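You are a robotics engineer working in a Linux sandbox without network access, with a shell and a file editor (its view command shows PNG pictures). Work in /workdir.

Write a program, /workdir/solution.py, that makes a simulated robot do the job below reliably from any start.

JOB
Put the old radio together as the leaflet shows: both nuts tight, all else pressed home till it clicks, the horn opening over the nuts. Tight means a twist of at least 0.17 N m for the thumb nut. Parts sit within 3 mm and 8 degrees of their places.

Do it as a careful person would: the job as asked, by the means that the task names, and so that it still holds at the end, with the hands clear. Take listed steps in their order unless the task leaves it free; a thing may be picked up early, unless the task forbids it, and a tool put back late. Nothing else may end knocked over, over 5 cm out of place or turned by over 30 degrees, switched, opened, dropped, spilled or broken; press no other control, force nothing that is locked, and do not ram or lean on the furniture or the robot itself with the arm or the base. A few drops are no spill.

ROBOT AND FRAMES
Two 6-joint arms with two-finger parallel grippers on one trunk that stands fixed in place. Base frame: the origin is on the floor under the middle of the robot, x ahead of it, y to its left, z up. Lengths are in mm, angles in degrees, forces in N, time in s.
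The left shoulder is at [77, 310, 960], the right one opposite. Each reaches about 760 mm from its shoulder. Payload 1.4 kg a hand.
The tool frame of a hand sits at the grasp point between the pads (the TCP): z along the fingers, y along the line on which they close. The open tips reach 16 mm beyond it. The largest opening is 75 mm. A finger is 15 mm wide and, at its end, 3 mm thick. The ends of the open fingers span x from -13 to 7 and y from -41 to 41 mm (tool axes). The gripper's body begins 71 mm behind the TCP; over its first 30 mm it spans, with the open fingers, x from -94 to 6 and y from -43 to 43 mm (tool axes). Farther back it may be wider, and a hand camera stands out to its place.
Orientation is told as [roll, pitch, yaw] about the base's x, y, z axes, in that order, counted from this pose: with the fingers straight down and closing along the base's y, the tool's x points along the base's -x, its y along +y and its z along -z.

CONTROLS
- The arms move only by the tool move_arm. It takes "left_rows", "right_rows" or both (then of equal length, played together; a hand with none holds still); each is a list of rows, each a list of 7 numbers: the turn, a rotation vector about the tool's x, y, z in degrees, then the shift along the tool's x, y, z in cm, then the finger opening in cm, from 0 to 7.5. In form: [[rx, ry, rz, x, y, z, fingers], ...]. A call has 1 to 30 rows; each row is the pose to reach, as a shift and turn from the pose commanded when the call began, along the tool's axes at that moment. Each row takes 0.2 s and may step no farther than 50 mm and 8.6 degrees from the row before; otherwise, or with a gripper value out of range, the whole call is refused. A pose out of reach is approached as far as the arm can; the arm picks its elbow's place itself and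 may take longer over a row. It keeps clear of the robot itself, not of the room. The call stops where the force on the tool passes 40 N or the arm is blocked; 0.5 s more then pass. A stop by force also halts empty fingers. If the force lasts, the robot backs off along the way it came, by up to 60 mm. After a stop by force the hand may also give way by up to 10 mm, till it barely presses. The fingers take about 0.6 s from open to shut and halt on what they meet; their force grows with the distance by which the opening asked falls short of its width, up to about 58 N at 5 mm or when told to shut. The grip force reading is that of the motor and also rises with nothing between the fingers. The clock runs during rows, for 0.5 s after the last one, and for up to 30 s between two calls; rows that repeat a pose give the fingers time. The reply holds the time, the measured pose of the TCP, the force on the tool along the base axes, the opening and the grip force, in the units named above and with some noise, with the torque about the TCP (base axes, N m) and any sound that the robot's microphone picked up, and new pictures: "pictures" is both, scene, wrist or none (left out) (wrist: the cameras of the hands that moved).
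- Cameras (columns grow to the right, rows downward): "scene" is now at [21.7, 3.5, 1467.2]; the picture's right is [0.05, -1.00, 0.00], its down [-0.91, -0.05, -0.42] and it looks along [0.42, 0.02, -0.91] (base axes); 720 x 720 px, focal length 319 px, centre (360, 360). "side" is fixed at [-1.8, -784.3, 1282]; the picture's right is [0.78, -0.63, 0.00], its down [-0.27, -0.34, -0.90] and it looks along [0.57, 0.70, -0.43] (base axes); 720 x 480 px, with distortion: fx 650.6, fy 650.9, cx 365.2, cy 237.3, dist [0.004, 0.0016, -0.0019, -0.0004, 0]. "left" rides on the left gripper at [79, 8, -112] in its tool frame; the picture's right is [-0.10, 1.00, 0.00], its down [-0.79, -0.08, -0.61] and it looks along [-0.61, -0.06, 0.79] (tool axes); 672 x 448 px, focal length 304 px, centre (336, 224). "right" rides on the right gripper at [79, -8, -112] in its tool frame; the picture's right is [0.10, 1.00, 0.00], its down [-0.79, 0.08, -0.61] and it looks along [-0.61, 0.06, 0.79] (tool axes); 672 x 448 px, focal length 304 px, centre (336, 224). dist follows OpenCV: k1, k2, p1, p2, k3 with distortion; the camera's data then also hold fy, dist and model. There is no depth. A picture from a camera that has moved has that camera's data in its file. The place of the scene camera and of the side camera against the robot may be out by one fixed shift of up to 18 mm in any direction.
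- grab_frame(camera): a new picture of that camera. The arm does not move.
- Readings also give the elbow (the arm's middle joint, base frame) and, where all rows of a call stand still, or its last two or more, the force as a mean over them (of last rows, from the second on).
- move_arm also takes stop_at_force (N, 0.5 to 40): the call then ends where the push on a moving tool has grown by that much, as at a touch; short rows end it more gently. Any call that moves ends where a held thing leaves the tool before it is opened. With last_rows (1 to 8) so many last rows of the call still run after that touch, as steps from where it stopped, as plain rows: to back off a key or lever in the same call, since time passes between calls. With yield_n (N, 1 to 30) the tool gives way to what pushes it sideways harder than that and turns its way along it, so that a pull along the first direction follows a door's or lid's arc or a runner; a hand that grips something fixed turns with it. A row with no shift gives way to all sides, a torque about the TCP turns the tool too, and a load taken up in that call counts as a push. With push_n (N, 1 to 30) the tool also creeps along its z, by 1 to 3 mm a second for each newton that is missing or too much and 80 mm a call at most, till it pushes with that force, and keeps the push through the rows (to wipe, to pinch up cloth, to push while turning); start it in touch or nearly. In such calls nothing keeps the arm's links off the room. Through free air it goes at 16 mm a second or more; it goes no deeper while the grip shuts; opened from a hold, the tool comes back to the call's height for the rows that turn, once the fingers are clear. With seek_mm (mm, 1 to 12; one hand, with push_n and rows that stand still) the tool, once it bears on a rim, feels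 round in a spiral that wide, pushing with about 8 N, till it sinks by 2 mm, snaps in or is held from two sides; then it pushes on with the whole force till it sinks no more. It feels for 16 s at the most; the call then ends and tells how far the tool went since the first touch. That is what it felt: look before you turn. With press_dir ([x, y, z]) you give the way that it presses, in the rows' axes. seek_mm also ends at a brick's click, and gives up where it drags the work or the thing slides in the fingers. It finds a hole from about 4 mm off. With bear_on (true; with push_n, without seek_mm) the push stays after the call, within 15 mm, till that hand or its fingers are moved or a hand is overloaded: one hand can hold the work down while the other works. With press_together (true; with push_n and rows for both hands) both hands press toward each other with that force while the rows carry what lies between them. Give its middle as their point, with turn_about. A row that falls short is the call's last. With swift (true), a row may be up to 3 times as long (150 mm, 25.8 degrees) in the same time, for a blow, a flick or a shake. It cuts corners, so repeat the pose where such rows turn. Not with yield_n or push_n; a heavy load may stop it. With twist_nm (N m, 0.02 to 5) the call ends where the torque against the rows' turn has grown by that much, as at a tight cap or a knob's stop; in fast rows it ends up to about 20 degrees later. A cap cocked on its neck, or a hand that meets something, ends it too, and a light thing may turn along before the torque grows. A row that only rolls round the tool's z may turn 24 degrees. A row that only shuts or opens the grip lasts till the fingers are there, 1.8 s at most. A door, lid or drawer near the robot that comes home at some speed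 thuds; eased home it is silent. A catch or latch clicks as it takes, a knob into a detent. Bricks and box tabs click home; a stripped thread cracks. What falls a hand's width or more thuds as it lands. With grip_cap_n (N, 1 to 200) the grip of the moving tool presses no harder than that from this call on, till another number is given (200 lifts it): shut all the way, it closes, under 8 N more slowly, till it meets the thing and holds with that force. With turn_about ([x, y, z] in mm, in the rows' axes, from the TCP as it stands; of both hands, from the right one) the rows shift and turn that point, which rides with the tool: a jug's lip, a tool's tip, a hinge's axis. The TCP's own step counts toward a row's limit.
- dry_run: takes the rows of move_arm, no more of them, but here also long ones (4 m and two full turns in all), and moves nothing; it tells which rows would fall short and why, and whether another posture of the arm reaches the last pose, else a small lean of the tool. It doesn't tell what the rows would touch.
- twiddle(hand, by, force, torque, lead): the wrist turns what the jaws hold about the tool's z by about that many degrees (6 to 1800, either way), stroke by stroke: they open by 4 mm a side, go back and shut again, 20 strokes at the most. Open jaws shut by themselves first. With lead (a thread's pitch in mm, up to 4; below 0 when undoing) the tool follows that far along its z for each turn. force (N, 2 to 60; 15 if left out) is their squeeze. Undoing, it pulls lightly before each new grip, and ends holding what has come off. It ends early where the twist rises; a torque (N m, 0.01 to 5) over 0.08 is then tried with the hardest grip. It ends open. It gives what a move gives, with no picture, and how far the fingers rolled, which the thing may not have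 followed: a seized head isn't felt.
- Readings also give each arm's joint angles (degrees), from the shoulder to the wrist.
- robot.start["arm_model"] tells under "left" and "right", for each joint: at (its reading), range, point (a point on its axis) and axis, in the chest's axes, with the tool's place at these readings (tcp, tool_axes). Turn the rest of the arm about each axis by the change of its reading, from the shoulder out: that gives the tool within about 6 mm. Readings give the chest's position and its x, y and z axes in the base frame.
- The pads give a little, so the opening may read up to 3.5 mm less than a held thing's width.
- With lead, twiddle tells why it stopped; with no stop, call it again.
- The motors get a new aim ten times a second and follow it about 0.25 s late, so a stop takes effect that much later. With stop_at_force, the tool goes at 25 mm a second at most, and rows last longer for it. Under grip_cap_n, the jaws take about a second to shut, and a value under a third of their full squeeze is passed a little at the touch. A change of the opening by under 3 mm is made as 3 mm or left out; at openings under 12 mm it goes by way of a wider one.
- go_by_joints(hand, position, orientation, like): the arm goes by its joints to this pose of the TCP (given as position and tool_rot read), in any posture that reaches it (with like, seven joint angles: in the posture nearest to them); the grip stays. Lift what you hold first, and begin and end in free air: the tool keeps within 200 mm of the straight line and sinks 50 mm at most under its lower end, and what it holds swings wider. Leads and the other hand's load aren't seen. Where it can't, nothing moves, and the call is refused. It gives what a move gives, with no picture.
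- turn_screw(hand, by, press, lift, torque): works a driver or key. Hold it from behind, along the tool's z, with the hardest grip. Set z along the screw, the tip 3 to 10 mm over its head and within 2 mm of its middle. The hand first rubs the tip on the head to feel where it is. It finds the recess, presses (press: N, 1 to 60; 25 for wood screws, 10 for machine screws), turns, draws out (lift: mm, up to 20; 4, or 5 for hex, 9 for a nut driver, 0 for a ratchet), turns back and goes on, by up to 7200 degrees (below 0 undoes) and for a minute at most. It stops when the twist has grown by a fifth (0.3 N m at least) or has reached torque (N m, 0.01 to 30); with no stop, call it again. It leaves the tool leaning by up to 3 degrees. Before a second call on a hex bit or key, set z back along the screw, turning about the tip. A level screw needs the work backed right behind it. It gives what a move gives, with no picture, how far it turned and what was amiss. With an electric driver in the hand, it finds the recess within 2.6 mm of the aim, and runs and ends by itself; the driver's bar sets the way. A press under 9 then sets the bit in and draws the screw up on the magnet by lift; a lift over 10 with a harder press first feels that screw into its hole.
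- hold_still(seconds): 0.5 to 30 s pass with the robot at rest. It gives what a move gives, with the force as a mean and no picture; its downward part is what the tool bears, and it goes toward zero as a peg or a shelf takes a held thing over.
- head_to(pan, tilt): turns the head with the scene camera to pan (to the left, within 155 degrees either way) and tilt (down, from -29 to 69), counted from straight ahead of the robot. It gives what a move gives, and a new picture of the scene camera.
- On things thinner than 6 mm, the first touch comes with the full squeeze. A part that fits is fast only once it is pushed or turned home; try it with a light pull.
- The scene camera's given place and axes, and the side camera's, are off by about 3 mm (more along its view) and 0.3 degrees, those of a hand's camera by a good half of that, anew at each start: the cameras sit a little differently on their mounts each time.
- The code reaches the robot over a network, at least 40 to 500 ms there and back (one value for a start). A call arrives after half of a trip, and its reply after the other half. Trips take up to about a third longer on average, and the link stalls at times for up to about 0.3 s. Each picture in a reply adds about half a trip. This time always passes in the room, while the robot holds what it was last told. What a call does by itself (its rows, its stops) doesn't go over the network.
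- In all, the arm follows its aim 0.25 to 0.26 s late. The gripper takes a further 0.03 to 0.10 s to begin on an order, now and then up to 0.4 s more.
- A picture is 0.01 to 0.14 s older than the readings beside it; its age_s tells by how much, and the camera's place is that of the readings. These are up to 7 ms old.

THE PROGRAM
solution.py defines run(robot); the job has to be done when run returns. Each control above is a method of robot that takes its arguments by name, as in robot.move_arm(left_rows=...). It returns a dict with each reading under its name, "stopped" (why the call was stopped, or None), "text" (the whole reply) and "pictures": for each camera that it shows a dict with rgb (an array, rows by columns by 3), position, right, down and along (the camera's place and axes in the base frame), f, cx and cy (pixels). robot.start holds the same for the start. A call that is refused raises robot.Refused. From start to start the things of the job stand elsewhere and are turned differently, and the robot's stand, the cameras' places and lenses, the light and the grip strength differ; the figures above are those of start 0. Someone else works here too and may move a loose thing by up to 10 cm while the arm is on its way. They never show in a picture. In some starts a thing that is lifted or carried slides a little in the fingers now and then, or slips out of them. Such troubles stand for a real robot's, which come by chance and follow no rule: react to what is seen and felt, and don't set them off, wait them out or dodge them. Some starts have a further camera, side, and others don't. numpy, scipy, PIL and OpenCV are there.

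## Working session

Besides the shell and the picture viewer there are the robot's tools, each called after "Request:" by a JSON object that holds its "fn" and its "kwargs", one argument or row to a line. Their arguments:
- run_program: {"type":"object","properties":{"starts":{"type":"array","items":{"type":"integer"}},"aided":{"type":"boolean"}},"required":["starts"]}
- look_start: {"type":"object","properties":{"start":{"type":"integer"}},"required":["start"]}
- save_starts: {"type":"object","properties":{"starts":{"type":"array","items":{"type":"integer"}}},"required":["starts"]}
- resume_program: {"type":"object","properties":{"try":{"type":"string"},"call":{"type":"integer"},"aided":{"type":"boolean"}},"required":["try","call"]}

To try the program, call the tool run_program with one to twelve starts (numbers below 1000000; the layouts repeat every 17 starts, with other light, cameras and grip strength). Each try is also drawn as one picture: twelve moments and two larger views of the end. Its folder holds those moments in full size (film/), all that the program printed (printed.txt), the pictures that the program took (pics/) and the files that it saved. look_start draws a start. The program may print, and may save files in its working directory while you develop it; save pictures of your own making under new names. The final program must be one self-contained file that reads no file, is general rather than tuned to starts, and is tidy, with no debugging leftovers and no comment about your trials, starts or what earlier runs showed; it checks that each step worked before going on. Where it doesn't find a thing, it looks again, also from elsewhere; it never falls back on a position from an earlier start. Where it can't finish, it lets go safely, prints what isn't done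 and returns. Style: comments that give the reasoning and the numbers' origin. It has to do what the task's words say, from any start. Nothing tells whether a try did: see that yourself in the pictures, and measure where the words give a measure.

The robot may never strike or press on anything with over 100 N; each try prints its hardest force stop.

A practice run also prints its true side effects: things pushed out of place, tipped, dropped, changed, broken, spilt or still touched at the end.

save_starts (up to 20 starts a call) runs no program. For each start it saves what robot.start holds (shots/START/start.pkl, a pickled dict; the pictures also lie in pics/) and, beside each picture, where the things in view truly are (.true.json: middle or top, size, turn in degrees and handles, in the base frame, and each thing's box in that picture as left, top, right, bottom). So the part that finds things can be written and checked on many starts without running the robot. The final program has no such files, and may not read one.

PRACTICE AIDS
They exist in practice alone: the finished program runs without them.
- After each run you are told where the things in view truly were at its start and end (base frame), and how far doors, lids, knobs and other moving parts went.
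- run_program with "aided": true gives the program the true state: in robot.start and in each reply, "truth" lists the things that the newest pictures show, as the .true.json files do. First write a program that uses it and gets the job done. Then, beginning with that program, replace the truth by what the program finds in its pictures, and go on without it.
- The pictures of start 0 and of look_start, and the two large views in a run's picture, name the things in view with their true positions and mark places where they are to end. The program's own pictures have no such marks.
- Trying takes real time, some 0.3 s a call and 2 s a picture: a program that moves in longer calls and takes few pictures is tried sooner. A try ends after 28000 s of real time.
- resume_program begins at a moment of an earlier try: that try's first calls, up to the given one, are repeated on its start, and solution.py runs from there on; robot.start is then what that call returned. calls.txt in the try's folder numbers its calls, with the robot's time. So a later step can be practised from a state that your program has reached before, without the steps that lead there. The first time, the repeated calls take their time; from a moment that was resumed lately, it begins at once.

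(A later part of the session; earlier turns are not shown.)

View /workdir/runs/021_start35/film.png

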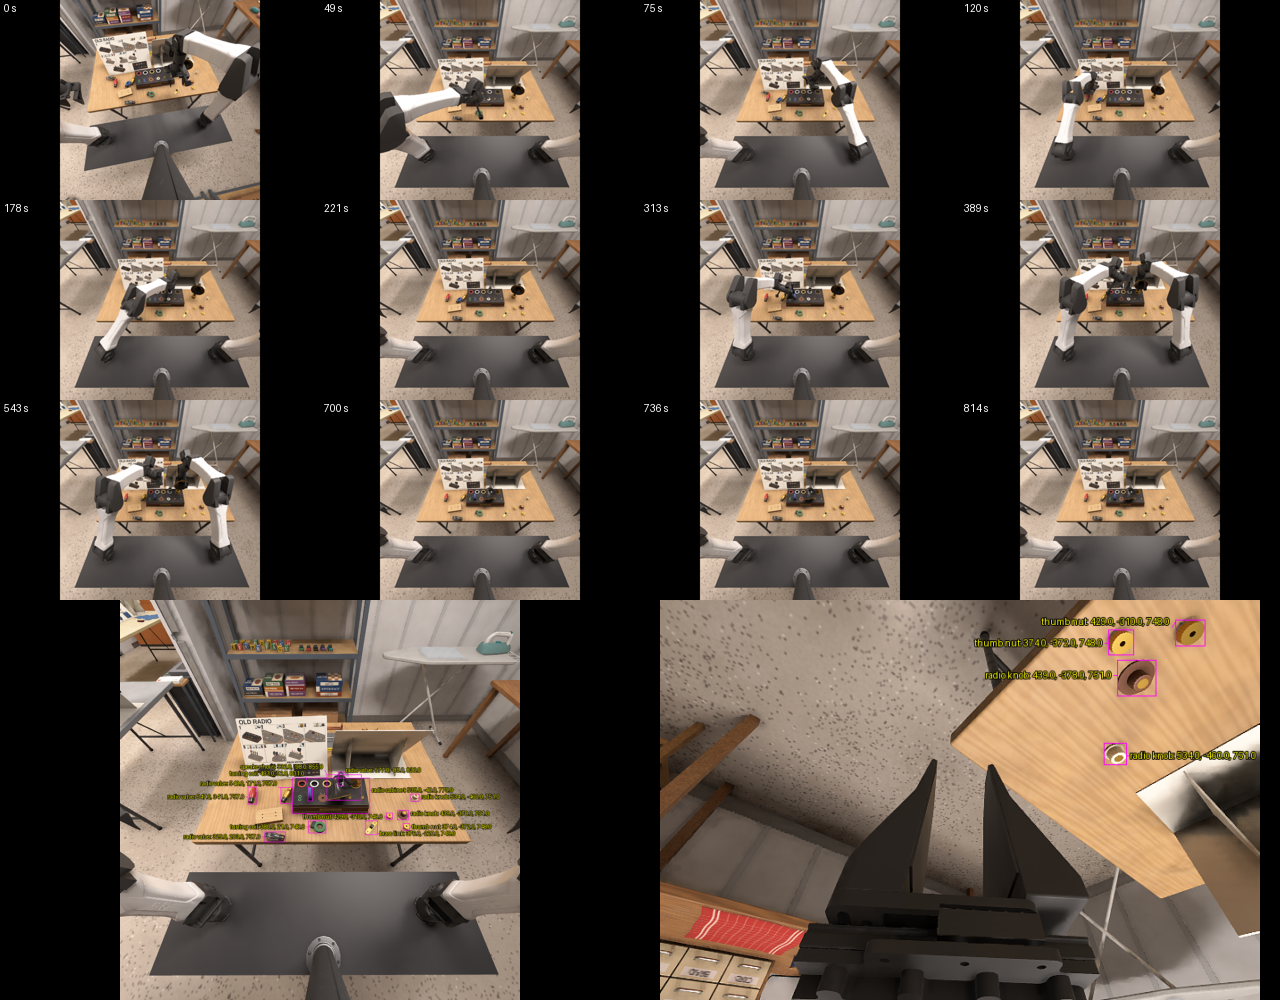

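```bash
cd /workdir && for s in 37 39 43; do echo "=== $s"; sed -n '/STEP 11/,$p' runs/021_start$s/log.txt | grep -vE "loose|held|socket|look|calibration|errors|horn #" | cut -c1-230 | sed -e 's/array//' ; done
```

```text
=== 37
 305.7 STEP 11 horn
 313.9 survey #103 cabinet [525.6 -14.7 808.7] [ 0.  -0.  -0.7] []
 322.8 PLAN horn R grip 392 at [-28.2   0.  148.2] z [-0.64, -0.0, -0.77] cost 5.8 take 1.4 put 4.5 final
 327.2   take horn [-1.3 -0.2  0.8] [0.1 0.4 0.2]
 328.7   at grip horn [ 1.1 -0.1  1.4] [ 0.  -0.1 -0. ]
 330.0   at grip horn [-1.7  0.9  0.2] [ 0.  -0.2 -0. ]
 331.0   gripped right gap 22.0 horn 22.50
 339.7   posts 138 9.50 [[-119.43566432709116, 274.50236226131767, 201.90663214361552], [-198.9074463230029, 209.23946046089932, 215.5388150339753]] [0.9 1. ] [1.9 1.9]
 351.1   line up right gap 22.0 [ 2.5  3.5 10.6] [ 1.6 -0.4  0. ] [0. 0. 0.] [ 0.  -0.   0.9]
 361.3   line up right gap 22.0 [ 3.2  1.8 -1. ] [ 0.7 -0.7  0. ] [0. 0. 0.] [ 0.  -0.   0.7]
 371.6   line up right gap 22.0 [-1.6 -3.   2.2] [-0.4  0.6  0. ] [0. 0. 0.] [ 0.  -0.   0.9]
 380.8   line up right gap 22.0 [-3.9 -0.6  1.2] [0.2 0.5 0. ] [0. 0. 0.] [ 0.  -0.   0.6]
 384.0   lined up: tilt 40 eye [-102.5  -14.2  194.8] gap 22.0
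 384.0 STATE lined11 call 139
 387.0     dip [0. 0.] -> [ 6.3  1.2 -3. ] turn [-0.2 -1.4  0.2] F [3.4, 1.0, 2.7] T [-0.09, 0.15, -0.02] lag [-0.3  0.3  0.4  0.6  0.7  0.2] 
 388.9     light [0. 0.] -> [ 7.8  1.1 -4.7] turn [-0.3 -0.5  0.3] F [-5.0, -1.9, 1.4] T [0.03, -0.03, 0.0] lag [-0.2  0.5  0.4  2.   0.6  0.3] 
 397.0   seen [-3.3 -1.  -0.3]
 407.6   line up right gap 22.0 [ 5.6 -1.5 -0.4] [ 0.2 -0.9  0. ] [0. 0. 0.] [ 0.  -0.   1.1]
 419.7   line up right gap 22.0 [ 4.1 -0.4 -2.2] [-0.4 -0.5  0. ] [0. 0. 0.] [ 0.  -0.   1.1]
 429.5   line up right gap 22.0 [-0.5  0.7  0.4] [0.3 0.2 0. ] [0. 0. 0.] [ 0.  -0.   0.8]
 429.5   lined up: tilt 46 eye [-103.   -12.5  185.6] gap 22.0
 433.7     dip [1.7 0. ] -> [ 0.9  0.3 -8.5] turn [-0.   0.2  0.2] F [-0.2, -0.5, 1.1] T [-0.05, 0.03, -0.02] lag [-0.  -0.1  0.7 -0.7  0.  -0.1] 
 435.4     light [1.7 0. ] -> [ -0.7   0.2 -11.3] turn [-0.   0.3  0.3] F [3.3, 0.9, 4.0] T [-0.07, 0.16, -0.04] lag [0.1 0.2 0.5 1.8 0.1 0.2] 
 443.6   seen [-1.  -0.2 -9.1]
 447.7     push (5, [([580.0, -143.0, 895.0], -89.0, 0)], ([1.5, 2.2, 2.7])) -> [0.6 0.9 1.1] turn [-0.3 -0.2  0.5] F [2.4, 0.4, 5.5] T [-0.1, 0.12, -0.04] lag [-0.2  0.5  0.7  4.7  0.8  0.4] 
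 450.8     push (7, [([580.0, -143.0, 894.0], -89.0, 0)], ([1.9, 0.9, 1.7])) -> [ 0.7 -0.2 -0.3] turn [-0.2 -0.3  0.5] F [5.5, 2.4, 8.7] T [-0.11, 0.21, -0.07] lag [-0.1  0.6  0.7  6.9  0.9  0.4] 
 453.9     push (9, [([580.0, -144.0, 894.0], -89.0, 1)], ([1. , 0.6, 0.8])) -> [-1.3 -0.6 -1.5] turn [-0.2 -0.   0.5] F [1.1, 0.3, 7.7] T [-0.12, 0.02, -0.03] lag [-0.1  0.5  1.1  8.5  1.2  0.3] 
 457.0     push (11, [([580.0, -144.0, 894.0], -89.0, 1)], ([-0.2,  0.9,  0.2])) -> [-2.7  0.1 -2.6] turn [ 0.1 -0.1  0.7] F [6.5, 2.5, 10.9] T [-0.13, 0.08, -0.05] lag [-0.1  1.   0.5 11.1  1.2  0.3] 
 460.0     push (13, [([579.0, -144.0, 894.0], -89.0, 1)], ([-0.5,  0.8,  0.5])) -> [-4.7  0.2 -2.6] turn [0.3 0.4 0.8] F [2.0, 0.6, 8.6] T [-0.08, -0.21, -0.05] lag [-0.   1.1  1.2 12.1  1.2  0.2] 
 463.3     push (15, [([580.0, -144.0, 894.0], -89.0, 1)], ([-0.2,  1.3, -0.8])) -> [-6.2  0.7 -4.1] turn [0.3 0.8 1. ] F [2.3, 1.0, 14.1] T [-0.02, -0.17, -0.03] lag [-0.   0.9  1.7 13.7  1.3  0.2] 
 466.9     push (17, [([579.0, -145.0, 894.0], -89.0, 2)], ([-2.7,  1.2, -2.7])) -> [-10.7   0.5  -6. ] turn [0.4 1.5 1.1] F [7.0, 1.4, 14.8] T [0.0, -0.14, -0.03] lag [-0.1  1.3  1.5 15.4  1.5  0. ] 
 470.0     push (19, [([579.0, -145.0, 894.0], -89.0, 2)], ([-2.1,  0.4, -3.6])) -> [-12.3  -0.4  -6.9] turn [0.4 2.2 1. ] F [5.4, 1.8, 17.9] T [-0.03, -0.11, -0.08] lag [-0.1  1.3  2.  16.8  1.9 -0.2] 
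 473.3     push (21, [([579.0, -145.0, 894.0], -89.0, 1)], ([-1.2, -0.1, -4. ])) -> [-13.5  -0.9  -7.5] turn [0.5 2.8 1.1] F [4.5, 1.7, 20.6] T [-0.02, -0.17, -0.08] lag [ 0.   1.4  2.6 18.4  1.9 -0.2] 
 476.6     push (23, [([579.0, -145.0, 894.0], -89.0, 2)], ([-2.2,  0.3, -6.8])) -> [-16.3  -0.5 -10.3] turn [0.5 3.3 1.2] F [3.7, 1.3, 20.1] T [0.01, -0.29, -0.07] lag [ 0.   1.7  2.2 20.8  2.1 -0.3] 
 479.1   call 182 STOPPED stopped in row 4 (right hand): the arm was blocked; the commanded pose is now the measured one
 483.7     push (0, [([580.0, -143.0, 895.0], -90.0, 0)], ([0.2, 4. , 1.4])) -> [-0.1  4.1  1.4] turn [0.2 0.1 0.5] F [4.2, 0.1, 4.4] T [-0.06, 0.05, 0.0] lag [-0.2 -0.3  0.8 -0.5 -0.4  0. ] 
 491.0   seen [-0.8 -0.6 -9.3]
 495.6   SETBACK it did not click
 498.0 PLAN horn R grip 191 at [ 0.   0.2 46.8] z [-0.0, -0.77, -0.64] cost 4.1 take 0.0 put 0.0 final
 507.6   take horn [-0.5 -2.4  3. ] [ 0.3  0.4 -0.1]
 509.5   at grip horn [ 0.3 -0.9 -0.5] [-0.1 -0.  -0. ]
 510.7   gripped right gap 14.0 horn 14.00
 513.9     push (5, [([580.0, -142.0, 895.0], -93.0, 1)], ([-0.5,  0.4, -1.1])) -> [-1.6 -0.3 -2.1] turn [-0.4  1.2 -0.5] F [-8.5, 0.9, 5.7] T [0.19, 0.12, -0.01] lag [-0.   0.2  0.5 -0.4 -3.8 -0.8] 
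 517.8     push (7, [([580.0, -142.0, 895.0], -93.0, 1)], ([-0.6,  0.3, -1.2])) -> [-1.8 -0.7 -2.6] turn [-0.5  1.2 -0.6] F [5.9, -1.2, 7.8] T [0.09, 0.2, 0.03] lag [-0.1  0.8 -0.1  0.2 -5.5 -1. ] 
 521.3     push (9, [([580.0, -142.0, 894.0], -93.0, 1)], ([-0.9,  0.1, -1.3])) -> [-2.  -1.  -3.2] turn [-0.5  1.2 -0.6] F [0.6, 0.1, 7.8] T [0.25, 0.16, 0.01] lag [-0.1  1.2 -0.6  0.6 -7.2 -1.1] 
 524.8     push (11, [([580.0, -142.0, 894.0], -93.0, 1)], ([-1. , -0.2, -2. ])) -> [-2.2 -1.5 -4.3] turn [-0.7  1.3 -0.7] F [-2.4, 0.8, 11.0] T [0.19, 0.18, 0.0] lag [-0.   1.7 -1.3  1.3 -8.7 -1.2] 
 528.1     push (13, [([580.0, -143.0, 894.0], -93.0, 0)], ([-0.3, -0.4, -2.4])) -> [-2.  -2.1 -5.1] turn [-1.   1.7 -0.7] F [5.0, 0.2, 13.7] T [-0.09, 0.15, 0.02] lag [ -0.    1.5  -0.3   0.5 -10.2  -1.2] 
 531.8     push (15, [([580.0, -142.0, 894.0], -93.0, 0)], ([-0.9,  0.5, -2.7])) -> [-2.6 -1.7 -5.8] turn [-1.4  1.7 -0.8] F [-2.9, 0.5, 15.0] T [0.31, 0.12, 0.0] lag [ -0.1   2.2  -1.1   1.3 -11.5  -1.4] 
 535.1     push (17, [([581.0, -143.0, 893.0], -92.0, 0)], ([ 0. , -0.6, -3.9])) -> [-2.  -3.2 -7.4] turn [-1.7  2.  -0.7] F [4.6, -0.4, 18.8] T [-0.06, 0.3, 0.1] lag [ -0.1   1.8  -0.1   0.6 -13.1  -1.2] snap
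 540.8     push (0, [([581.0, -143.0, 893.0], -92.0, 0)], ([ 0.3,  1. , -0.3])) -> [-0.8  0.8 -0.2] turn [-0.2  1.3 -0.9] F [-3.2, 0.1, -0.9] T [0.29, 0.19, -0.03] lag [-0.1  0.2 -0.3  0.1  0.2 -1.6] snap
 544.8    seated #195 0.68 [ 562.8 -137.3  796.8] z [0.0, -0.02, 1.0]
 544.8 FITTED horn rel [0.3 0.1 0.9] [-0.5  0.2 -0.1] truth [([581.0, -143.0, 893.0], -92.0, 0)]
 544.8 STATE done11 call 216
 544.8 RESULT 11 True
 553.3 survey #196 cabinet [525.6 -14.7 808.7] [ 0.  -0.  -0.7] []
=== 39
 253.1 STEP 11 horn
 259.6 survey #94 cabinet [534.7 -98.7 817.3] [ 0.   0.  -0.3] []
 267.7 PLAN horn R grip 392 at [-28.2   0.  148.2] z [-0.64, -0.0, -0.77] cost 6.1 take 1.4 put 4.7 final
 272.5   take horn [-1.8 -1.  -1.5] [-0.1 -0.5  0.4]
 274.2   at grip horn [ 0.5  1.6 -0.7] [-0.2  0.2 -0.1]
 275.6   gripped right gap 21.8 horn 22.50
 277.3   SETBACK it slipped out of the fingers
 285.2 survey #124 cabinet [534.7 -98.7 817.3] [ 0.   0.  -0.3] []
 302.9 PLAN horn R grip 369 at [-16.8   0.   79.8] z [0.64, 0.0, -0.77] cost 27.3 take 0.9 put 1.1 spare
 311.1   take horn [-3.1 -0.9  2.9] [ 0.7 -0.1  0.2]
 312.3   at grip horn [ 1.3 -0.9 -0.4] [-0.1  0.2 -0.3]
 313.2   gripped right gap 15.7 horn 15.80
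 324.1   laid right gap 15.7 [-1.6  1.6 -0.9] [ 0.1 -0.   0.1] [-0.1  0.5 -0.4  0.   0.2  0.2]
 335.7 PLAN horn R grip 347 at [-28.3  -0.1 148.7] z [-0.51, -0.17, -0.85] cost 8.7 take 3.9 put 4.1 final
 341.1   take horn [-3.5 -2.8 -0.2] [ 0.2 -0.6  0.5]
 342.8   at grip horn [-0.5  0.3 -1.7] [-0.3  0.4 -0.1]
 343.6   at grip horn [ 0.7  0.8 -0.4] [ 0.1 -0.3  0.1]
 344.6   gripped right gap 22.9 horn 22.50
 353.4   posts 100 9.68 [[-302.90005939799795, 151.9518475607701, 125.48714339445974], [-164.16128959864693, 257.20574198615805, 184.30476948134526]] [1. 1.] [1.1 1.6]
 364.2   line up right gap 22.8 [ 7.2 -1.7 13.4] [-1.5 -1.3  0. ] [0. 0. 0.] [0.  0.  1.9]
 375.6   line up right gap 22.8 [ 3.5 -5.2 -0.5] [-1.2 -0.7  0.4] [0. 0. 0.] [0. 0. 2.]
 386.6   line up right gap 22.6 [-2.8  1.4  0.1] [0.3 0.6 0. ] [0. 0. 0.] [0. 0. 2.]
 386.7   lined up: tilt 34 eye [-94.  -11.2 213.9] gap 22.6
 386.7 STATE lined11 call 149
 390.3     dip [0. 0.] -> [-0.4 -1.  -8.8] turn [-0.1 -0.   0. ] F [9.0, 1.0, 0.4] T [-0.04, 0.08, 0.0] lag [-0.  -0.1 -0.1 -0.   0.3 -0.1] 
 391.5     light [0. 0.] -> [ -0.1  -1.4 -10.9] turn [-0.1 -0.2  0. ] F [6.8, 0.9, 5.4] T [-0.16, 0.19, -0.02] lag [-0.   0.7 -0.4  2.3  0.  -0.1] 
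 399.4   seen [-0.9 -0.  -9.4]
 403.3     push (5, [([580.0, -213.0, 895.0], -88.0, 1)], ([1.7, 0.7, 1.7])) -> [ 0.4 -0.   0.8] turn [-0.2  0.1  0. ] F [-5.2, -0.4, 1.9] T [-0.09, -0.13, -0.05] lag [-0.1  0.2  1.2  3.2 -0.  -0.2] 
 405.3     push (7, [([580.0, -213.0, 895.0], -88.0, 1)], ([ 0.8, -0.6,  1.4])) -> [-0.4 -1.5 -0. ] turn [-0.2 -0.1 -0.1] F [2.1, 0.4, 7.0] T [-0.17, -0.01, 0.02] lag [-0.   0.7  0.5  5.4 -0.2 -0.3] 
 407.5     push (9, [([580.0, -213.0, 894.0], -88.0, 1)], ([-0.4, -0.3,  0.2])) -> [-2.1 -1.6 -1.5] turn [-0.4 -0.1  0. ] F [4.2, 0.3, 11.0] T [-0.16, 0.21, 0.05] lag [-0.   1.2 -0.1  7.3 -0.3 -0.3] 
 409.6     push (11, [([580.0, -213.0, 894.0], -88.0, 0)], ([ 0.3,  0.2, -0.4])) -> [-2.9 -1.6 -2.2] turn [-0.5  0.3 -0. ] F [-1.7, -0.7, 9.9] T [-0.14, -0.02, 0.0] lag [-0.1  0.9  0.9  8.1 -0.3 -0.5] 
 412.1     push (13, [([580.0, -213.0, 894.0], -88.0, 1)], ([-0.2, -0.8, -0.4])) -> [-3.7 -3.  -2.6] turn [-0.6  0.2  0.1] F [-0.2, 0.2, 11.1] T [-0.12, -0.09, -0.02] lag [-0.   1.5  0.4 10.2 -0.5 -0.3] 
 414.6     push (15, [([580.0, -213.0, 894.0], -88.0, 1)], ([-0.5,  0. , -1.4])) -> [-5.  -2.8 -3.8] turn [-0.9  0.5  0.1] F [5.2, 0.7, 16.0] T [-0.09, -0.01, 0.06] lag [-0.1  1.6  0.5 11.5 -0.4 -0.5] 
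 417.5     push (17, [([580.0, -213.0, 894.0], -88.0, 1)], ([-0.2, -1.2, -2.8])) -> [-6.8 -4.4 -5. ] turn [-1.   1.1  0.1] F [2.4, 0.1, 15.5] T [-0.1, -0.23, -0.02] lag [-0.   1.1  1.7 12.2 -0.7 -0.5] 
 419.9     push (19, [([579.0, -213.0, 894.0], -89.0, 1)], ([-1.8, -1. , -4.2])) -> [-10.1  -5.3  -6.4] turn [-1.3  1.6  0.2] F [5.7, -0.5, 19.5] T [-0.07, -0.21, 0.12] lag [-0.   1.4  1.5 13.9 -0.6 -0.5] 
 422.3     push (21, [([579.0, -213.0, 893.0], -89.0, 1)], ([-1.6, -1.7, -5.2])) -> [-11.4  -6.9  -7.4] turn [-1.7  2.   0.2] F [3.2, 0.2, 19.4] T [-0.13, -0.14, 0.01] lag [-0.   1.6  1.7 15.4 -0.7 -0.4] 
 424.6     push (23, [([579.0, -214.0, 893.0], -90.0, 1)], ([-1.4, -2. , -6.1])) -> [-12.9  -7.8  -8.3] turn [-1.9  2.5  0.2] F [3.0, 0.3, 22.5] T [-0.2, -0.27, -0.01] lag [ 0.1  1.8  1.8 17.  -0.9 -0.6] 
 426.9     push (25, [([579.0, -214.0, 894.0], -90.0, 1)], ([-2.4, -2.1, -9. ])) -> [-15.8  -9.5 -11. ] turn [-2.6  3.   0. ] F [4.9, -0.3, 22.3] T [-0.13, -0.28, 0.04] lag [ 0.   2.1  1.3 19.  -0.5 -0.6] 
 429.2     push (27, [([578.0, -214.0, 894.0], -91.0, 2)], ([ -2.8,  -2.9, -11.2])) -> [-19.  -11.4 -12.7] turn [-2.9  3.9  0.1] F [7.8, 0.4, 24.9] T [-0.13, -0.27, 0.05] lag [ 0.1  2.1  1.7 20.4 -0.9 -0.7] 
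 431.4     push (29, [([577.0, -214.0, 894.0], -91.0, 2)], ([ -4.7,  -2.9, -11.6])) -> [-23.6 -13.8 -12.8] turn [-3.8  4.8  0.3] F [13.4, 1.2, 30.0] T [-0.18, -0.14, 0.14] lag [ 0.   2.7  1.4 22.2 -0.7 -0.5] 
 433.2   call 181 STOPPED stopped in row 4 (right hand): the arm was blocked; the commanded pose is now the measured one
 437.0     push (0, [([581.0, -212.0, 893.0], -92.0, 0)], ([ 1.4, -3.9, -5.5])) -> [  0.8 -10.1  -4.9] turn [-2.5  0.2 -0.2] F [5.6, 5.3, 4.0] T [-1.29, 0.13, -0.35] lag [-0.4 -0.9  0.7 -0.4  2.4  0.9] snap
 440.8    seated #239 0.86 [ 570.7 -228.4  807. ] z [0.01, 0.03, 1.0]
 440.8 FITTED horn rel [-2.6  3.2 -0.3] [ 1.6  0.7 -1.9] truth [([576.0, -214.0, 893.0], -93.0, 0)]
 440.8 STATE done11 call 187
 440.8 RESULT 11 True
 449.1 survey #240 cabinet [ 532.1 -100.5  817.3] [ 0.  -0.  -1.3] []
=== 43
 312.5 STEP 11 horn
 320.6 survey #133 cabinet [535.9  -8.  812.8] [ 0.  -0.   1.2] []
 329.5 PLAN horn R grip 191 at [ 0.   0.2 46.8] z [-0.0, -0.77, -0.64] cost 5.8 take 1.1 put 4.7 final
 335.7   take horn [-1.5 -2.9 -1. ] [ 0.2 -0.4 -0.2]
 337.2   at grip horn [-0.3  0.4  0.5] [-0.5 -0.2  0.3]
 338.2   gripped right gap 14.0 horn 14.00
 347.1   posts 307 7.77 [[-289.56759327911607, -19.528199924304943, 200.17334860991707], [-151.98410805257458, 221.75603210546222, 214.2449115803263]] [1. 1.] [1.6 1.8]
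 360.1   line up right gap 14.0 [-3.1  2.2 14. ] [ 0.5  2.3 -0. ] [0. 0. 0.] [-0.  -0.  -1.9]
 371.0   line up right gap 14.0 [-1.  -1.1  0.7] [ 0.2  0.5 -0. ] [0. 0. 0.] [-0.  -0.  -1.7]
 371.0   lined up: tilt 50 eye [ -5.2 -36.2 193.2] gap 14.0
 371.0 STATE lined11 call 142
 374.4     dip [0. 0.] -> [-0.3  0.  -9.2] turn [-0.1 -0.1  0.2] F [-2.0, 0.6, 0.8] T [-0.07, 0.03, 0.0] lag [-0.1  0.1  0.3 -0.2  0.2 -0. ] 
 376.0     light [0. 0.] -> [ -1.2   1.7 -11. ] turn [0.3 0.2 0.1] F [-8.8, 1.0, 2.1] T [0.08, 0.07, -0.02] lag [-0.1  0.2  0.1 -0.3 -2.4 -0. ] 
 383.8   seen [-0.7  0.2 -9.5]
 387.6     push (5, [([582.0, -134.0, 894.0], -90.0, 0)], ([0.3, 0.9, 1.5])) -> [0.1 0.6 0.3] turn [ 0.1  0.2 -0.3] F [-2.5, -1.3, 6.4] T [-0.16, 0.03, 0.0] lag [-0.   0.8 -0.5  0.2 -4.3 -0.4] 
 390.1     push (7, [([582.0, -134.0, 894.0], -90.0, 0)], ([-0.1,  0.6,  1. ])) -> [-0.3  0.1 -0.6] turn [ 0.1  0.  -0.4] F [3.7, -0.5, 8.7] T [-0.24, 0.18, 0.03] lag [-0.   1.6 -1.7  1.1 -6.  -0.7] 
 392.5     push (9, [([582.0, -134.0, 894.0], -89.0, 0)], ([0.1, 0.3, 1.1])) -> [-0.2 -0.5 -1. ] turn [-0.1  0.2 -0.2] F [-6.5, 0.6, 9.3] T [0.17, 0.08, 0.0] lag [-0.1  1.  -0.  -0.3 -7.5 -0.3] 
 394.7     push (11, [([583.0, -134.0, 894.0], -89.0, 0)], ([0.3, 0.1, 0.5])) -> [-0.2 -0.7 -2. ] turn [ 0.   0.3 -0.1] F [-6.2, 0.4, 11.6] T [0.09, 0.03, -0.02] lag [-0.1  0.7  0.9 -0.9 -9.2 -0.1] 
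 397.0     push (13, [([582.0, -134.0, 894.0], -89.0, 0)], ([0. , 0.5, 0.2])) -> [-0.5 -0.6 -2.7] turn [-0.1  0.3 -0.1] F [4.4, -1.4, 13.9] T [-0.11, 0.1, -0.04] lag [ -0.1   0.9   0.7  -0.8 -10.8  -0.2] 
 399.5     push (15, [([583.0, -134.0, 894.0], -89.0, 0)], ([ 0.5,  0. , -0.2])) -> [-0.1 -1.3 -3.4] turn [-0.2  0.3 -0. ] F [-4.5, 0.5, 16.5] T [0.0, 0.06, 0.0] lag [ -0.1   0.5   1.9  -1.6 -12.4   0. ] 
 402.0     push (17, [([582.0, -134.0, 894.0], -89.0, 0)], ([-0. , -0. , -0.4])) -> [-0.4 -1.6 -4.1] turn [-0.3  0.  -0.1] F [5.1, 0.3, 18.3] T [-0.18, 0.09, -0.01] lag [ -0.1   1.5   0.5  -0.5 -14.   -0.1] 
 404.7     push (19, [([582.0, -134.0, 894.0], -89.0, 0)], ([ 0.4, -0.8, -1.1])) -> [-0.3 -2.5 -5.1] turn [-0.5  0.4 -0.2] F [-3.4, 1.0, 21.4] T [0.02, 0.04, 0.01] lag [ -0.    0.9   2.   -1.8 -15.5  -0. ] 
 407.3     push (21, [([583.0, -134.0, 893.0], -89.0, 0)], ([ 0.1,  0.1, -2.1])) -> [-0.5 -2.  -6.6] turn [-0.7  0.1 -0.5] F [3.8, 0.2, 20.5] T [0.02, 0.22, 0.02] lag [ -0.1   2.2  -0.4   0.3 -17.1  -0.6] snap
 412.0     push (0, [([583.0, -134.0, 893.0], -89.0, 0)], ([0.4, 0.8, 1.9])) -> [0.1 1.3 1.8] turn [ 0.8  0.3 -0.1] F [-8.4, 0.2, -0.8] T [0.16, 0.01, -0.03] lag [ 0.  -0.6  1.2 -0.9 -0.8  0. ] snap
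 416.7    seated #185 0.68 [ 577.7 -131.4  800.4] z [0.01, 0.0, 1.0]
 416.7 FITTED horn rel [ 0.6  0.1 -0. ] [ 0.2 -0.5 -0.1] truth [([583.0, -134.0, 893.0], -89.0, 0)]
 416.7 STATE done11 call 171
 416.7 RESULT 11 True
 429.9 survey #186 cabinet [535.9  -8.  812.8] [ 0.  -0.   1.2] []
```

```bash
cd /workdir && for s in 37 39 43; do echo "=== $s"; sed -n '/STEP 8/,/STEP 11/p' runs/021_start$s/log.txt | grep -E "PLAN|SETB|snap|seen|STOPPED|FITTED|take|at grip" | cut -c1-200 ; done; sed -n '/STEP 10/,/SETBACK/p' runs/021_start35/log.txt | tail -8 | cut -c1-200; grep -n "STOPPED\|stopped" runs/021_start35/replies.txt | head
```

```text
=== 37
 122.0 PLAN silver valve L grip 23 at [ 3.1 -0.  51.6] z [-0.77, 0.0, -0.64] cost 10.8 take 1.7 put 0.7 spare
 127.3   take silver valve [-0.6  0.5  1.8] [-0.3 -0.8 -0.4]
 128.7   at grip silver valve [ 4.1  0.3 -0.6] [-0.3  0.2 -0. ]
 129.7   at grip silver valve [-0.2  0.4  0.9] [ 0.3 -0.  -0.1]
 152.4 PLAN silver valve L grip 14 at [-2.6  0.  52.1] z [0.64, -0.0, -0.77] cost 2.1 take 0.5 put 1.6 final
 157.8   take silver valve [1.5 0.7 1.1] [ 0.3 -0.6 -0.2]
 159.2   at grip silver valve [-0.6  2.3 -0.4] [-0.4  0.2 -0.1]
 194.0   seen [ 1.9 -1.3 -5.8]
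 215.9     push (21,) -> [ -6.    4.6 -13.5] turn [ 1.3  2.1 -0.1] F [-0.1, 0.5, 16.1] T [-0.12, -0.14, -0.02] lag [ 0.   1.5  1.8 13.3 -0.6  0.1] snap
 222.8     push (0,) -> [ 0.7 -0.3 -1.5] turn [ 0.3 -0.1  0.1] F [5.3, -2.6, -1.7] T [-0.08, -0.06, -0.03] lag [ 0.1 -0.5  0.6 -0.3 -0.4 -0. ] snap
 227.9 FITTED silver valve rel [ 1.3  0.2 -3.2] [1.1 5.  0. ] truth [([578.0, -66.0, 836.0], 142.0, 0)]
 245.4 PLAN blue coil L grip 300 at [-11.4 -19.   52. ] z [0.87, 0.09, -0.49] cost 10.6 take 5.1 put 5.6 final
 251.4   take blue coil [-1.4 -0.2  2.1] [ 0.1 -0.1  0.3]
 253.4   at grip blue coil [ 0.9 -0.9  0.5] [ 0.2  0.2 -0.3]
 284.6   seen [  0.7  -1.4 -11.5]
 296.4     push (13,) -> [-2.4  2.  -7.1] turn [1.  0.8 0.2] F [-1.4, 2.2, 14.3] T [-0.46, -0.19, -0.18] lag [ 0.1  0.8  0.2  5.1 10.5 -0.6] snap
 301.7     push (0,) -> [-0.1  0.2 -1.3] turn [ 0.1 -0.7 -0.3] F [-2.9, 1.8, 0.0] T [-0.07, -0.19, 0.15] lag [-0.  -0.2 -0.1  0.4 -0.  -0.7] snap
 305.7 FITTED blue coil rel [ 1.7 -0.1 -2.1] [-0.  -0.8  0.4] truth [([495.0, 72.0, 831.0], 90.0, 0)]
=== 39
 110.1 PLAN silver valve L grip 7 at [-3.8  0.  47.6] z [0.94, -0.0, 0.34] cost 18.0 take 1.6 put 1.7 spare
 114.4   SETBACK it is not where it was
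 126.0 PLAN silver valve L grip 44 at [-6.8  0.  83.2] z [0.87, -0.0, -0.5] cost 16.1 take 6.0 put 10.1 final
 128.9   take silver valve [-2.3  0.8  2.8] [ 0.2 -0.9 -0.5]
 130.1   at grip silver valve [-1.7  1.4  0.8] [-0.2 -0.3 -0. ]
 131.2   at grip silver valve [-0.2  0.4  1.2] [-0.2 -0.1 -0.1]
 157.6   seen [ 3.3 -1.4 -5. ]
 171.4     push (19,) -> [ -8.1   5.6 -14.8] turn [ 1.7  1.9 -0.2] F [4.3, -2.5, 17.1] T [-0.13, -0.25, -0.01] lag [ 0.1  2.2  0.7 17.2 -3.4  0.2] snap
 176.0     push (0,) -> [-0.9  0.3 -1.3] turn [0.1 0.3 0.2] F [-2.2, 2.3, -2.0] T [-0.09, -0.06, 0.08] lag [ 0.  -0.3  0.6 -0.7 -0.2  0.3] snap
 179.5 FITTED silver valve rel [-2.   0.1 -1.7] [0.4 4.4 0. ] truth [([576.0, -135.0, 836.0], -150.0, 1)]
 191.2 PLAN blue coil L grip 174 at [-9.4  0.  58.7] z [0.87, -0.0, -0.5] cost 5.7 take 3.5 put 2.1 final
 198.2   take blue coil [ 2.5 -0.6  1.1] [-0.1  0.1  0.2]
 199.7   at grip blue coil [-1.  -1.2  3.2] [-0.1 -0.2 -0.1]
 200.8   at grip blue coil [-1.2  0.7  2.7] [-0.3 -0.2 -0.1]
 231.2   seen [ -0.3  -1.5 -10.5]
 243.7     push (15,) -> [-2.   3.3 -6. ] turn [1.3 0.7 0.5] F [-1.4, 0.0, 15.0] T [-0.28, 0.0, 0.0] lag [ 0.   1.1  1.1  6.4  7.5 -0.2] snap
 248.7     push (0,) -> [ 0.8 -0.   0. ] turn [ 0.2 -0.2  0.2] F [4.1, -0.5, -1.5] T [0.12, 0.12, -0.12] lag [ 0.1  0.1 -0.   0.2 -0.4  0.2] snap
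 253.1 FITTED blue coil rel [ 1.3 -0.2 -0.3] [0.1 0.2 0.4] truth [([493.0, 2.0, 831.0], 90.0, 0)]
=== 43
 116.7 PLAN silver valve L grip 9 at [-4.  0. 49.] z [1.0, -0.0, 0.0] cost 13.9 take 2.9 put 1.3 spare
 120.6   SETBACK it is not where it was
 133.7 PLAN silver valve L grip 69 at [-9.  0. 13.] z [1.0, -0.0, 0.0] cost 21.3 take 8.3 put 3.2 spare
 137.9   take silver valve [-1.7 -1.4  2.5] [0.  3.3 0.1]
 139.4   at grip silver valve [ 0.5 -0.3  0.7] [ 0.2  0.2 -0.2]
 159.8 PLAN silver valve L grip 13 at [-3.1  0.  51.6] z [0.77, -0.0, -0.64] cost 3.8 take 1.4 put 2.1 final
 163.2   take silver valve [1.  0.9 2.5] [-0.1 -0.6  0. ]
 164.8   at grip silver valve [ 0.5 -0.2 -0.3] [-0.2 -0.1  0. ]
 191.4   seen [ 3.1 -0.2 -5.8]
 204.0     push (15,) -> [-4.5  1.1 -8.1] turn [ 0.5  1.1 -0.3] F [-0.1, 0.1, 15.6] T [0.0, -0.12, 0.02] lag [ 0.1  1.3  0.8  9.5 -3.6  0.1] snap
 208.0     push (0,) -> [ 0.2 -0.1 -0.8] turn [-0.2  0.   0.2] F [1.4, -1.6, -1.0] T [0.11, 0.06, 0.0] lag [-0.  -0.1  0.1  0.  -0.   0.3] snap
 212.9 FITTED silver valve rel [ 0.1  0.5 -2.6] [1.5 7.4 0. ] truth [([578.0, -57.0, 836.0], 71.0, 2)]
 232.1 PLAN blue coil L grip 254 at [-11.4  18.2  56.6] z [0.87, -0.25, 0.43] cost 21.5 take 5.2 put 6.0 spare
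 238.3   take blue coil [-2.4 -0.5 -1.5] [-0.4 -0.7 -0.1]
 240.2   at grip blue coil [2.4 0.7 0.4] [-0.2  0.2 -0.1]
 241.3   at grip blue coil [0.4 0.  0.4] [-0.2  0.   0.2]
 263.5 PLAN blue coil L grip 174 at [-9.4  0.  58.7] z [0.87, -0.0, -0.5] cost 4.5 take 2.3 put 2.2 final
 268.2   take blue coil [1.8 2.3 2.7] [ 0.1 -0.3 -0.3]
 269.6   at grip blue coil [-1.6  1.1  2.5] [-0.2 -0.9  0.2]
 270.6   at grip blue coil [0.3 0.2 2.9] [-0.1  0.1  0.2]
 294.1   seen [ -0.5  -0.7 -10.5]
 304.5     push (13,) -> [-1.5  3.1 -4.8] turn [1.  0.6 0.1] F [0.5, -0.2, 13.4] T [-0.12, 0.03, 0.13] lag [-0.1  0.6  1.1  3.   7.7 -0.4] snap
 308.2     push (0,) -> [ 1.3  0.9 -0.1] turn [ 0.2  0.1 -0.2] F [-7.7, -0.6, -0.7] T [-0.08, -0.51, 0.64] lag [-0.1 -0.5  1.  -1.1 -0.  -0.6] snap
 312.5 FITTED blue coil rel [ 1.  -0.3 -0.1] [ 0.  -0.6  0.2] truth [([490.0, 78.0, 831.0], 92.0, 0)]
 271.6    loose #147 0.80 [472.5 224.8 762.2] z [0.84, -0.54, 0.1]
 271.6   take blue coil [-0.2 -2.2 -1.1] [0.1 0.4 0.3]
 273.9   at grip blue coil [ 0.6  0.5 -0.9] [-0.4  0.  -0.1]
 275.6   gripped left gap 48.9 blue coil 51
 279.1    look 99
 279.3    held #148 0.89 297.94 [473.4 222.1 798.5] z [0.84, -0.53, 0.11]
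 284.1   call 100 STOPPED stopped in row 20 (left hand): the held thing left the tool; the commanded pose is now the measured one
 284.1   SETBACK the arm was stopped on its way
1515:stopped in row 20 (left hand): the held thing left the tool; the commanded pose is now the measured one
2670:stopped in row 4 (right hand): the arm was blocked; the commanded pose is now the measured one
3600:stopped in row 4 (right hand): the arm was blocked; the commanded pose is now the measured one
4720:stopped in row 1 (right hand): the arm was blocked; the commanded pose is now the measured one
```

```bash
cd /workdir && sed -n '/did not click/,/fingers met/p' runs/021_start35/log.txt | cut -c1-200; ls runs/021_start35/pics | tail -30 | tr '\n' ' '; grep -A14 "^=== 33[3-9]\|^=== 34[0-2]" runs/021_start35/replies.txt | grep -E "===|right_pos|right_ft|right_wrist|heard|right_finger|^t:" | cut -c1-150
```

```text
 802.6   SETBACK it did not click
 804.1 PLAN horn R grip 191 at [ 0.   0.2 46.8] z [-0.0, -0.77, -0.64] cost 4.2 take 0.0 put 0.0 final
 810.0    look 341
 810.6    socket #403 0.80 [534.  -49.5 812.4] z [0.01, -0.0, 1.0]
 810.6   take horn [-3.6 -0.8  1.4] [0.3 0.1 0.3]
 812.6   at grip horn [-9.2  2.3  4.3] [-0.6 -2.1 -0.5]
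 812.6   SETBACK the fingers met something
381_right.json 381_right.png 385_scene.json 385_scene.png 387_right.json 387_right.png 389_right.json 389_right.png 391_scene.json 391_scene.png 392_scene.json 392_scene.png 394_right.json 394_right.png 396_right.json 396_right.png 398_right.json 398_right.png 402_left.json 402_left.png 405_right.json 405_right.png 407_right.json 407_right.png 410_left.json 410_left.png 413_right.json 413_right.png 415_scene.json 415_scene.png === 333 grab_frame {'camera': 'left'}
=== 334 move_arm {'left_rows': 7}
t: 673.0
right_position: [608.8, -161.1, 948.3]
right_ft_force: [0.6, 0.2, 3.5]
right_wrist_torque: [-0.34, -0.22, -0.04]
right_finger_gap: 22.1
=== 335 grab_frame {'camera': 'left'}
=== 336 move_arm {'right_rows': 2}
t: 675.8
right_position: [591.2, -158.4, 937.3]
right_ft_force: [-3.5, -1.9, -0.2]
=== 337 move_arm {'right_rows': 6}
t: 677.7
right_position: [561.2, -162.8, 950.0]
right_ft_force: [0.6, -0.2, -3.2]
right_wrist_torque: [0.03, -0.05, -0.01]
right_finger_gap: 29.7
=== 338 move_arm {'right_rows': 6}
t: 679.6
right_position: [540.6, -171.0, 1002.7]
right_ft_force: [-2.5, -0.9, -2.1]
right_wrist_torque: [0.01, -0.04, -0.01]
right_finger_gap: 29.7
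=== 339 move_arm {'left_rows': 20}
t: 684.4
right_position: [540.7, -171.0, 1003.1]
right_ft_force: [-0.6, 0.0, -1.1]
right_wrist_torque: [0.04, -0.06, -0.03]
right_finger_gap: 29.7
=== 340 move_arm {'right_rows': 23}
t: 689.7
right_position: [571.8, -201.1, 873.7]
right_ft_force: [-4.9, 1.5, 0.2]
right_wrist_torque: [-0.04, 0.0, 0.01]
right_finger_gap: 29.7
=== 341 grab_frame {'camera': 'right'}
=== 342 move_arm {'right_rows': 9}
t: 693.5
right_position: [569.7, -158.8, 848.6]
right_ft_force: [6.9, -3.7, 1.8]
right_wrist_torque: [0.0, 0.04, 0.0]
right_finger_gap: 27.2
```

```bash
cd /workdir && ls runs/021_start35/pics | grep -E "^3[3-5]" | grep png | tr '\n' ' '; cat dev/mont.py; python dev/mont.py v/m.png 2 1 1 - runs/021_start35/pics/333_left.png runs/021_start35/pics/335_left.png runs/021_start35/pics/341_right.png $(ls runs/021_start37/pics/*_right.png | tail -12 | head -1)
```

```text
331_left.png 333_left.png 335_left.png 338_left.png 340_left.png 342_left.png 345_left.png 347_left.png 349_left.png 351_left.png 353_left.png 355_left.png 357_left.png 359_left.png import sys,cv2,numpy as np
# usage: mont.py out cols scale rot180 crop(x0,y0,x1,y1|-) files...
out,cols,sc,rot,crop=sys.argv[1],int(sys.argv[2]),float(sys.argv[3]),int(sys.argv[4]),sys.argv[5]
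ims=[]
for f in sys.argv[6:]:
    im=cv2.imread(f)
    if crop!='-':
        x0,y0,x1,y1=map(int,crop.split(','));im=im[y0:y1,x0:x1]
    if rot: im=im[::-1,::-1]
    im=cv2.resize(im,None,fx=sc,fy=sc,interpolation=cv2.INTER_CUBIC if sc>1 else cv2.INTER_AREA)
    cv2.putText(im,f.split('/')[-1][:-4],(3,12),0,0.45,(0,255,255),1)
    ims.append(im)
H=max(i.shape[0] for i in ims);W=max(i.shape[1] for i in ims)
ims=[cv2.copyMakeBorder(i,0,H-i.shape[0],0,W-i.shape[1],0) for i in ims]
while len(ims)%cols: ims.append(ims[0]*0)
cv2.imwrite(out,np.vstack([np.hstack(ims[i:i+cols]) for i in range(0,len(ims),cols)]))[ WARN:0@0.084] global loadsave.cpp:275 findDecoder imread_('runs/021_start35/pics/341_right.png'): can't open/read file: check file path/integrity
Traceback (most recent call last):
  File "/workdir/dev/mont.py", line 9, in <module>
    if rot: im=im[::-1,::-1]
               ~~^^^^^^^^^^^
TypeError: 'NoneType' object is not subscriptable
```

```bash
cd /workdir && ls runs/021_start35/pics | grep png | tr '\n' ' ' | cut -c1-2500; python - <<'E'
import pickle,cv2,numpy as np,glob
def pic(p):
    d=pickle.load(open(p,'rb')); im=cv2.imdecode(d['picture']['rgb'],1)[::-1,::-1]
    print(p,[(t['centre'],t['yaw'],t['tilt']) for t in d['truth'] if 'horn' in t['name']])
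    return np.ascontiguousarray(im)
l37=sorted(glob.glob('runs/021_start37/looks/*.pkl'))
print(l37[-5:])
ims=[pic('runs/021_start35/looks/0333.pkl'),pic('runs/021_start35/looks/0335.pkl'),pic('runs/021_start35/looks/0341.pkl'),pic(l37[-2])]
cv2.imwrite('v/m.png',np.vstack([np.hstack(ims[:2]),np.hstack(ims[2:])]))
E
```

```text
000_left.png 000_right.png 000_scene.png 000_side.png 004_scene.png 007_left.png 010_left.png 012_left.png 015_left.png 017_left.png 020_left.png 022_left.png 027_right.png 030_right.png 033_right.png 035_right.png 038_right.png 040_right.png 043_right.png 045_scene.png 048_left.png 051_left.png 057_scene.png 060_left.png 062_left.png 067_left.png 069_left.png 075_left.png 078_left.png 082_left.png 085_left.png 087_left.png 089_left.png 093_left.png 108_left.png 111_scene.png 113_left.png 116_left.png 118_left.png 123_left.png 127_scene.png 129_left.png 132_left.png 137_left.png 140_left.png 142_left.png 145_left.png 156_left.png 158_scene.png 160_right.png 162_right.png 168_right.png 171_left.png 173_left.png 176_left.png 178_left.png 180_left.png 183_left.png 186_left.png 188_left.png 190_left.png 192_left.png 194_left.png 196_left.png 198_left.png 200_left.png 202_left.png 204_left.png 206_left.png 209_left.png 213_left.png 214_left.png 216_left.png 218_left.png 220_left.png 223_left.png 225_left.png 227_left.png 229_left.png 232_left.png 235_left.png 237_left.png 239_left.png 241_left.png 243_left.png 246_left.png 249_left.png 251_left.png 253_left.png 256_left.png 258_left.png 260_left.png 262_left.png 265_left.png 267_left.png 269_left.png 271_left.png 273_left.png 275_left.png 277_left.png 279_left.png 281_left.png 283_left.png 287_left.png 288_left.png 290_left.png 293_left.png 295_left.png 297_left.png 299_left.png 301_right.png 304_right.png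 310_scene.png 312_right.png 314_right.png 319_right.png 322_left.png 325_left.png 327_left.png 329_left.png 331_left.png 333_left.png 335_left.png 338_left.png 340_left.png 342_left.png 345_left.png 347_left.png 349_left.png 351_left.png 353_left.png 355_left.png 357_left.png 359_left.png 361_left.png 363_left.png 365_left.png 367_left.png 371_left.png 372_left.png 374_left.png 381_right.png 385_scene.png 387_right.png 389_right.png 391_scene.png 392_scene.png 394_right.png 396_right.png 398_right.png 402_left.png 405_right.png 407_right.png 410_left.png 413_right.png 415_scene.png 
['runs/021_start37/looks/0161.pkl', 'runs/021_start37/looks/0186.pkl', 'runs/021_start37/looks/0188.pkl', 'runs/021_start37/looks/0194.pkl', 'runs/021_start37/looks/0216.pkl']
runs/021_start35/looks/0333.pkl [([584.0, -166.0, 896.0], -89.0, 3)]
runs/021_start35/looks/0335.pkl [([584.0, -166.0, 896.0], -89.0, 3)]
runs/021_start35/looks/0341.pkl [([559.0, -165.0, 897.0], -98.0, 13)]
runs/021_start37/looks/0194.pkl [([581.0, -142.0, 895.0], -92.0, 0)]
```

View /workdir/v/m.png

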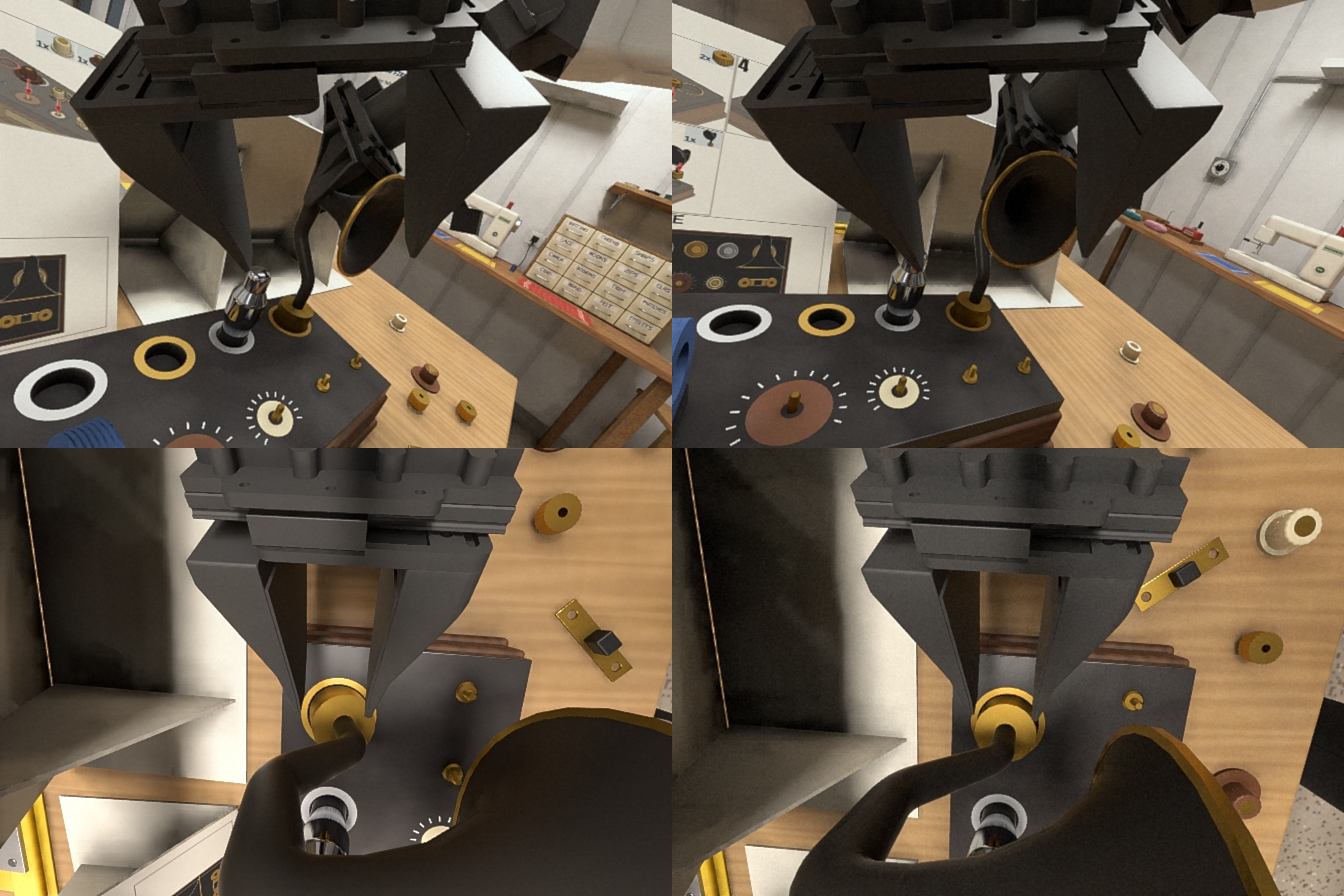

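```bash
cd /workdir && sed -n '/STEP 11/,/slipped/p' runs/021_start39/log.txt | tail -7 | cut -c1-200; n=$(sed -n '/STEP 11/,/slipped/p' runs/021_start39/log.txt | grep look | tail -1 | awk '{print $3}'); for k in 1 2 3 4 5; do grep -A22 "^=== $((n+k)) " runs/021_start39/replies.txt | grep -E "===|right_pos|right_ft|heard|right_finger|right_grasp|^t:|stopped" | head -8 | cut -c1-150; done; echo; for k in 97 98 100 101; do grep -A22 "^=== $k " runs/021_start35/replies.txt | grep -E "===|left_pos|left_ft|heard|left_finger|left_grasp|^t:|stopped" | head -8| cut -c1-150; done; grep -l "left the tool\|slipped" runs/01[6-9]*/log.txt runs/02*/log.txt; grep -c "slid \[" runs/01[6-9]*/log.txt runs/02*/log.txt
```

```text
 272.3    loose #122 0.66 [ 563.7 -378.6  752.8] z [0.01, -0.01, 1.0]
 272.5    loose #123 0.82 [ 566.5 -378.8  753.7] z [-0.01, -0.01, 1.0]
 272.5   take horn [-1.8 -1.  -1.5] [-0.1 -0.5  0.4]
 274.2   at grip horn [ 0.5  1.6 -0.7] [-0.2  0.2 -0.1]
 275.6   gripped right gap 21.8 horn 22.50
 277.3   call 108 STOPPED stopped in row 5 (right hand): the held thing left the tool; the commanded pose is now the measured one
 277.3   SETBACK it slipped out of the fingers
=== 106 move_arm {'right_rows': 7}
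t: 243.2
right_position: [597.8, -378.0, 888.3]
right_ft_force: [-5.3, 0.9, -0.8]
right_finger_gap: 37.1
right_grasp_force: 0.0
=== 107 move_arm {'right_rows': 2}
=== 107 move_arm {'right_rows': 2}
t: 244.4
right_position: [598.5, -377.9, 888.7]
right_ft_force: [0.4, 0.7, 2.7]
right_finger_gap: 21.8
right_grasp_force: 50.2
=== 108 move_arm {'right_rows': 5}
t: 245.9
right_position: [598.7, -377.7, 923.6]
right_ft_force: [0.9, 0.8, -1.9]
right_finger_gap: 0.0
right_grasp_force: 38.0
stopped in row 5 (right hand): the held thing left the tool; the commanded pose is now the measured one
=== 109 move_arm {'right_rows': 2}
t: 247.1
right_position: [598.5, -377.8, 923.1]
right_ft_force: [0.0, 0.6, -0.4]
right_finger_gap: 8.1
right_grasp_force: 0.0
=== 110 move_arm {'right_rows': 14}
t: 250.5
right_position: [210.6, -514.7, 1039.2]
right_ft_force: [1.9, -1.6, -1.3]
right_finger_gap: 8.1
right_grasp_force: 0.1
=== 111 grab_frame {'camera': 'scene'}

=== 97 move_arm {'left_rows': 2}
t: 253.2
left_position: [520.4, 211.0, 770.6]
left_ft_force: [4.1, 0.7, 0.1]
left_finger_gap: 48.9
left_grasp_force: 57.8
=== 98 move_arm {'left_rows': 5}
t: 254.9
left_position: [521.1, 210.3, 805.5]
left_ft_force: [6.4, 1.4, -1.4]
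left_finger_gap: 48.9
left_grasp_force: 58.2
=== 99 grab_frame {'camera': 'left'}
=== 100 move_arm {'left_rows': 26}
t: 260.7
left_position: [469.7, 380.3, 806.7]
left_ft_force: [1.2, 0.1, -1.2]
left_finger_gap: 0.0
left_grasp_force: 44.5
stopped in row 20 (left hand): the held thing left the tool; the commanded pose is now the measured one
=== 101 move_arm {'left_rows': 2}
t: 262.0
left_position: [469.8, 381.1, 806.8]
left_ft_force: [-2.0, -1.7, -0.9]
left_finger_gap: 8.0
left_grasp_force: 0.1
runs/016_start0/log.txt
runs/016_start5/log.txt
runs/016_start8/log.txt
runs/019_start37/log.txt
runs/021_start35/log.txt
runs/021_start39/log.txt
runs/016_start0/log.txt:3
runs/016_start3/log.txt:2
runs/016_start5/log.txt:3
runs/016_start8/log.txt:10
runs/017_start3/log.txt:0
runs/018_start0/log.txt:4
runs/018_start11/log.txt:4
runs/018_start15/log.txt:2
runs/018_start9/log.txt:4
runs/019_start34/log.txt:5
runs/019_start35/log.txt:5
runs/019_start36/log.txt:4
runs/019_start37/log.txt:3
runs/020_start35/log.txt:0
runs/020_start37/log.txt:0
runs/020_start39/log.txt:1
runs/020_start43/log.txt:1
runs/021_start35/log.txt:2
runs/021_start37/log.txt:0
runs/021_start39/log.txt:1
runs/021_start43/log.txt:2
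```

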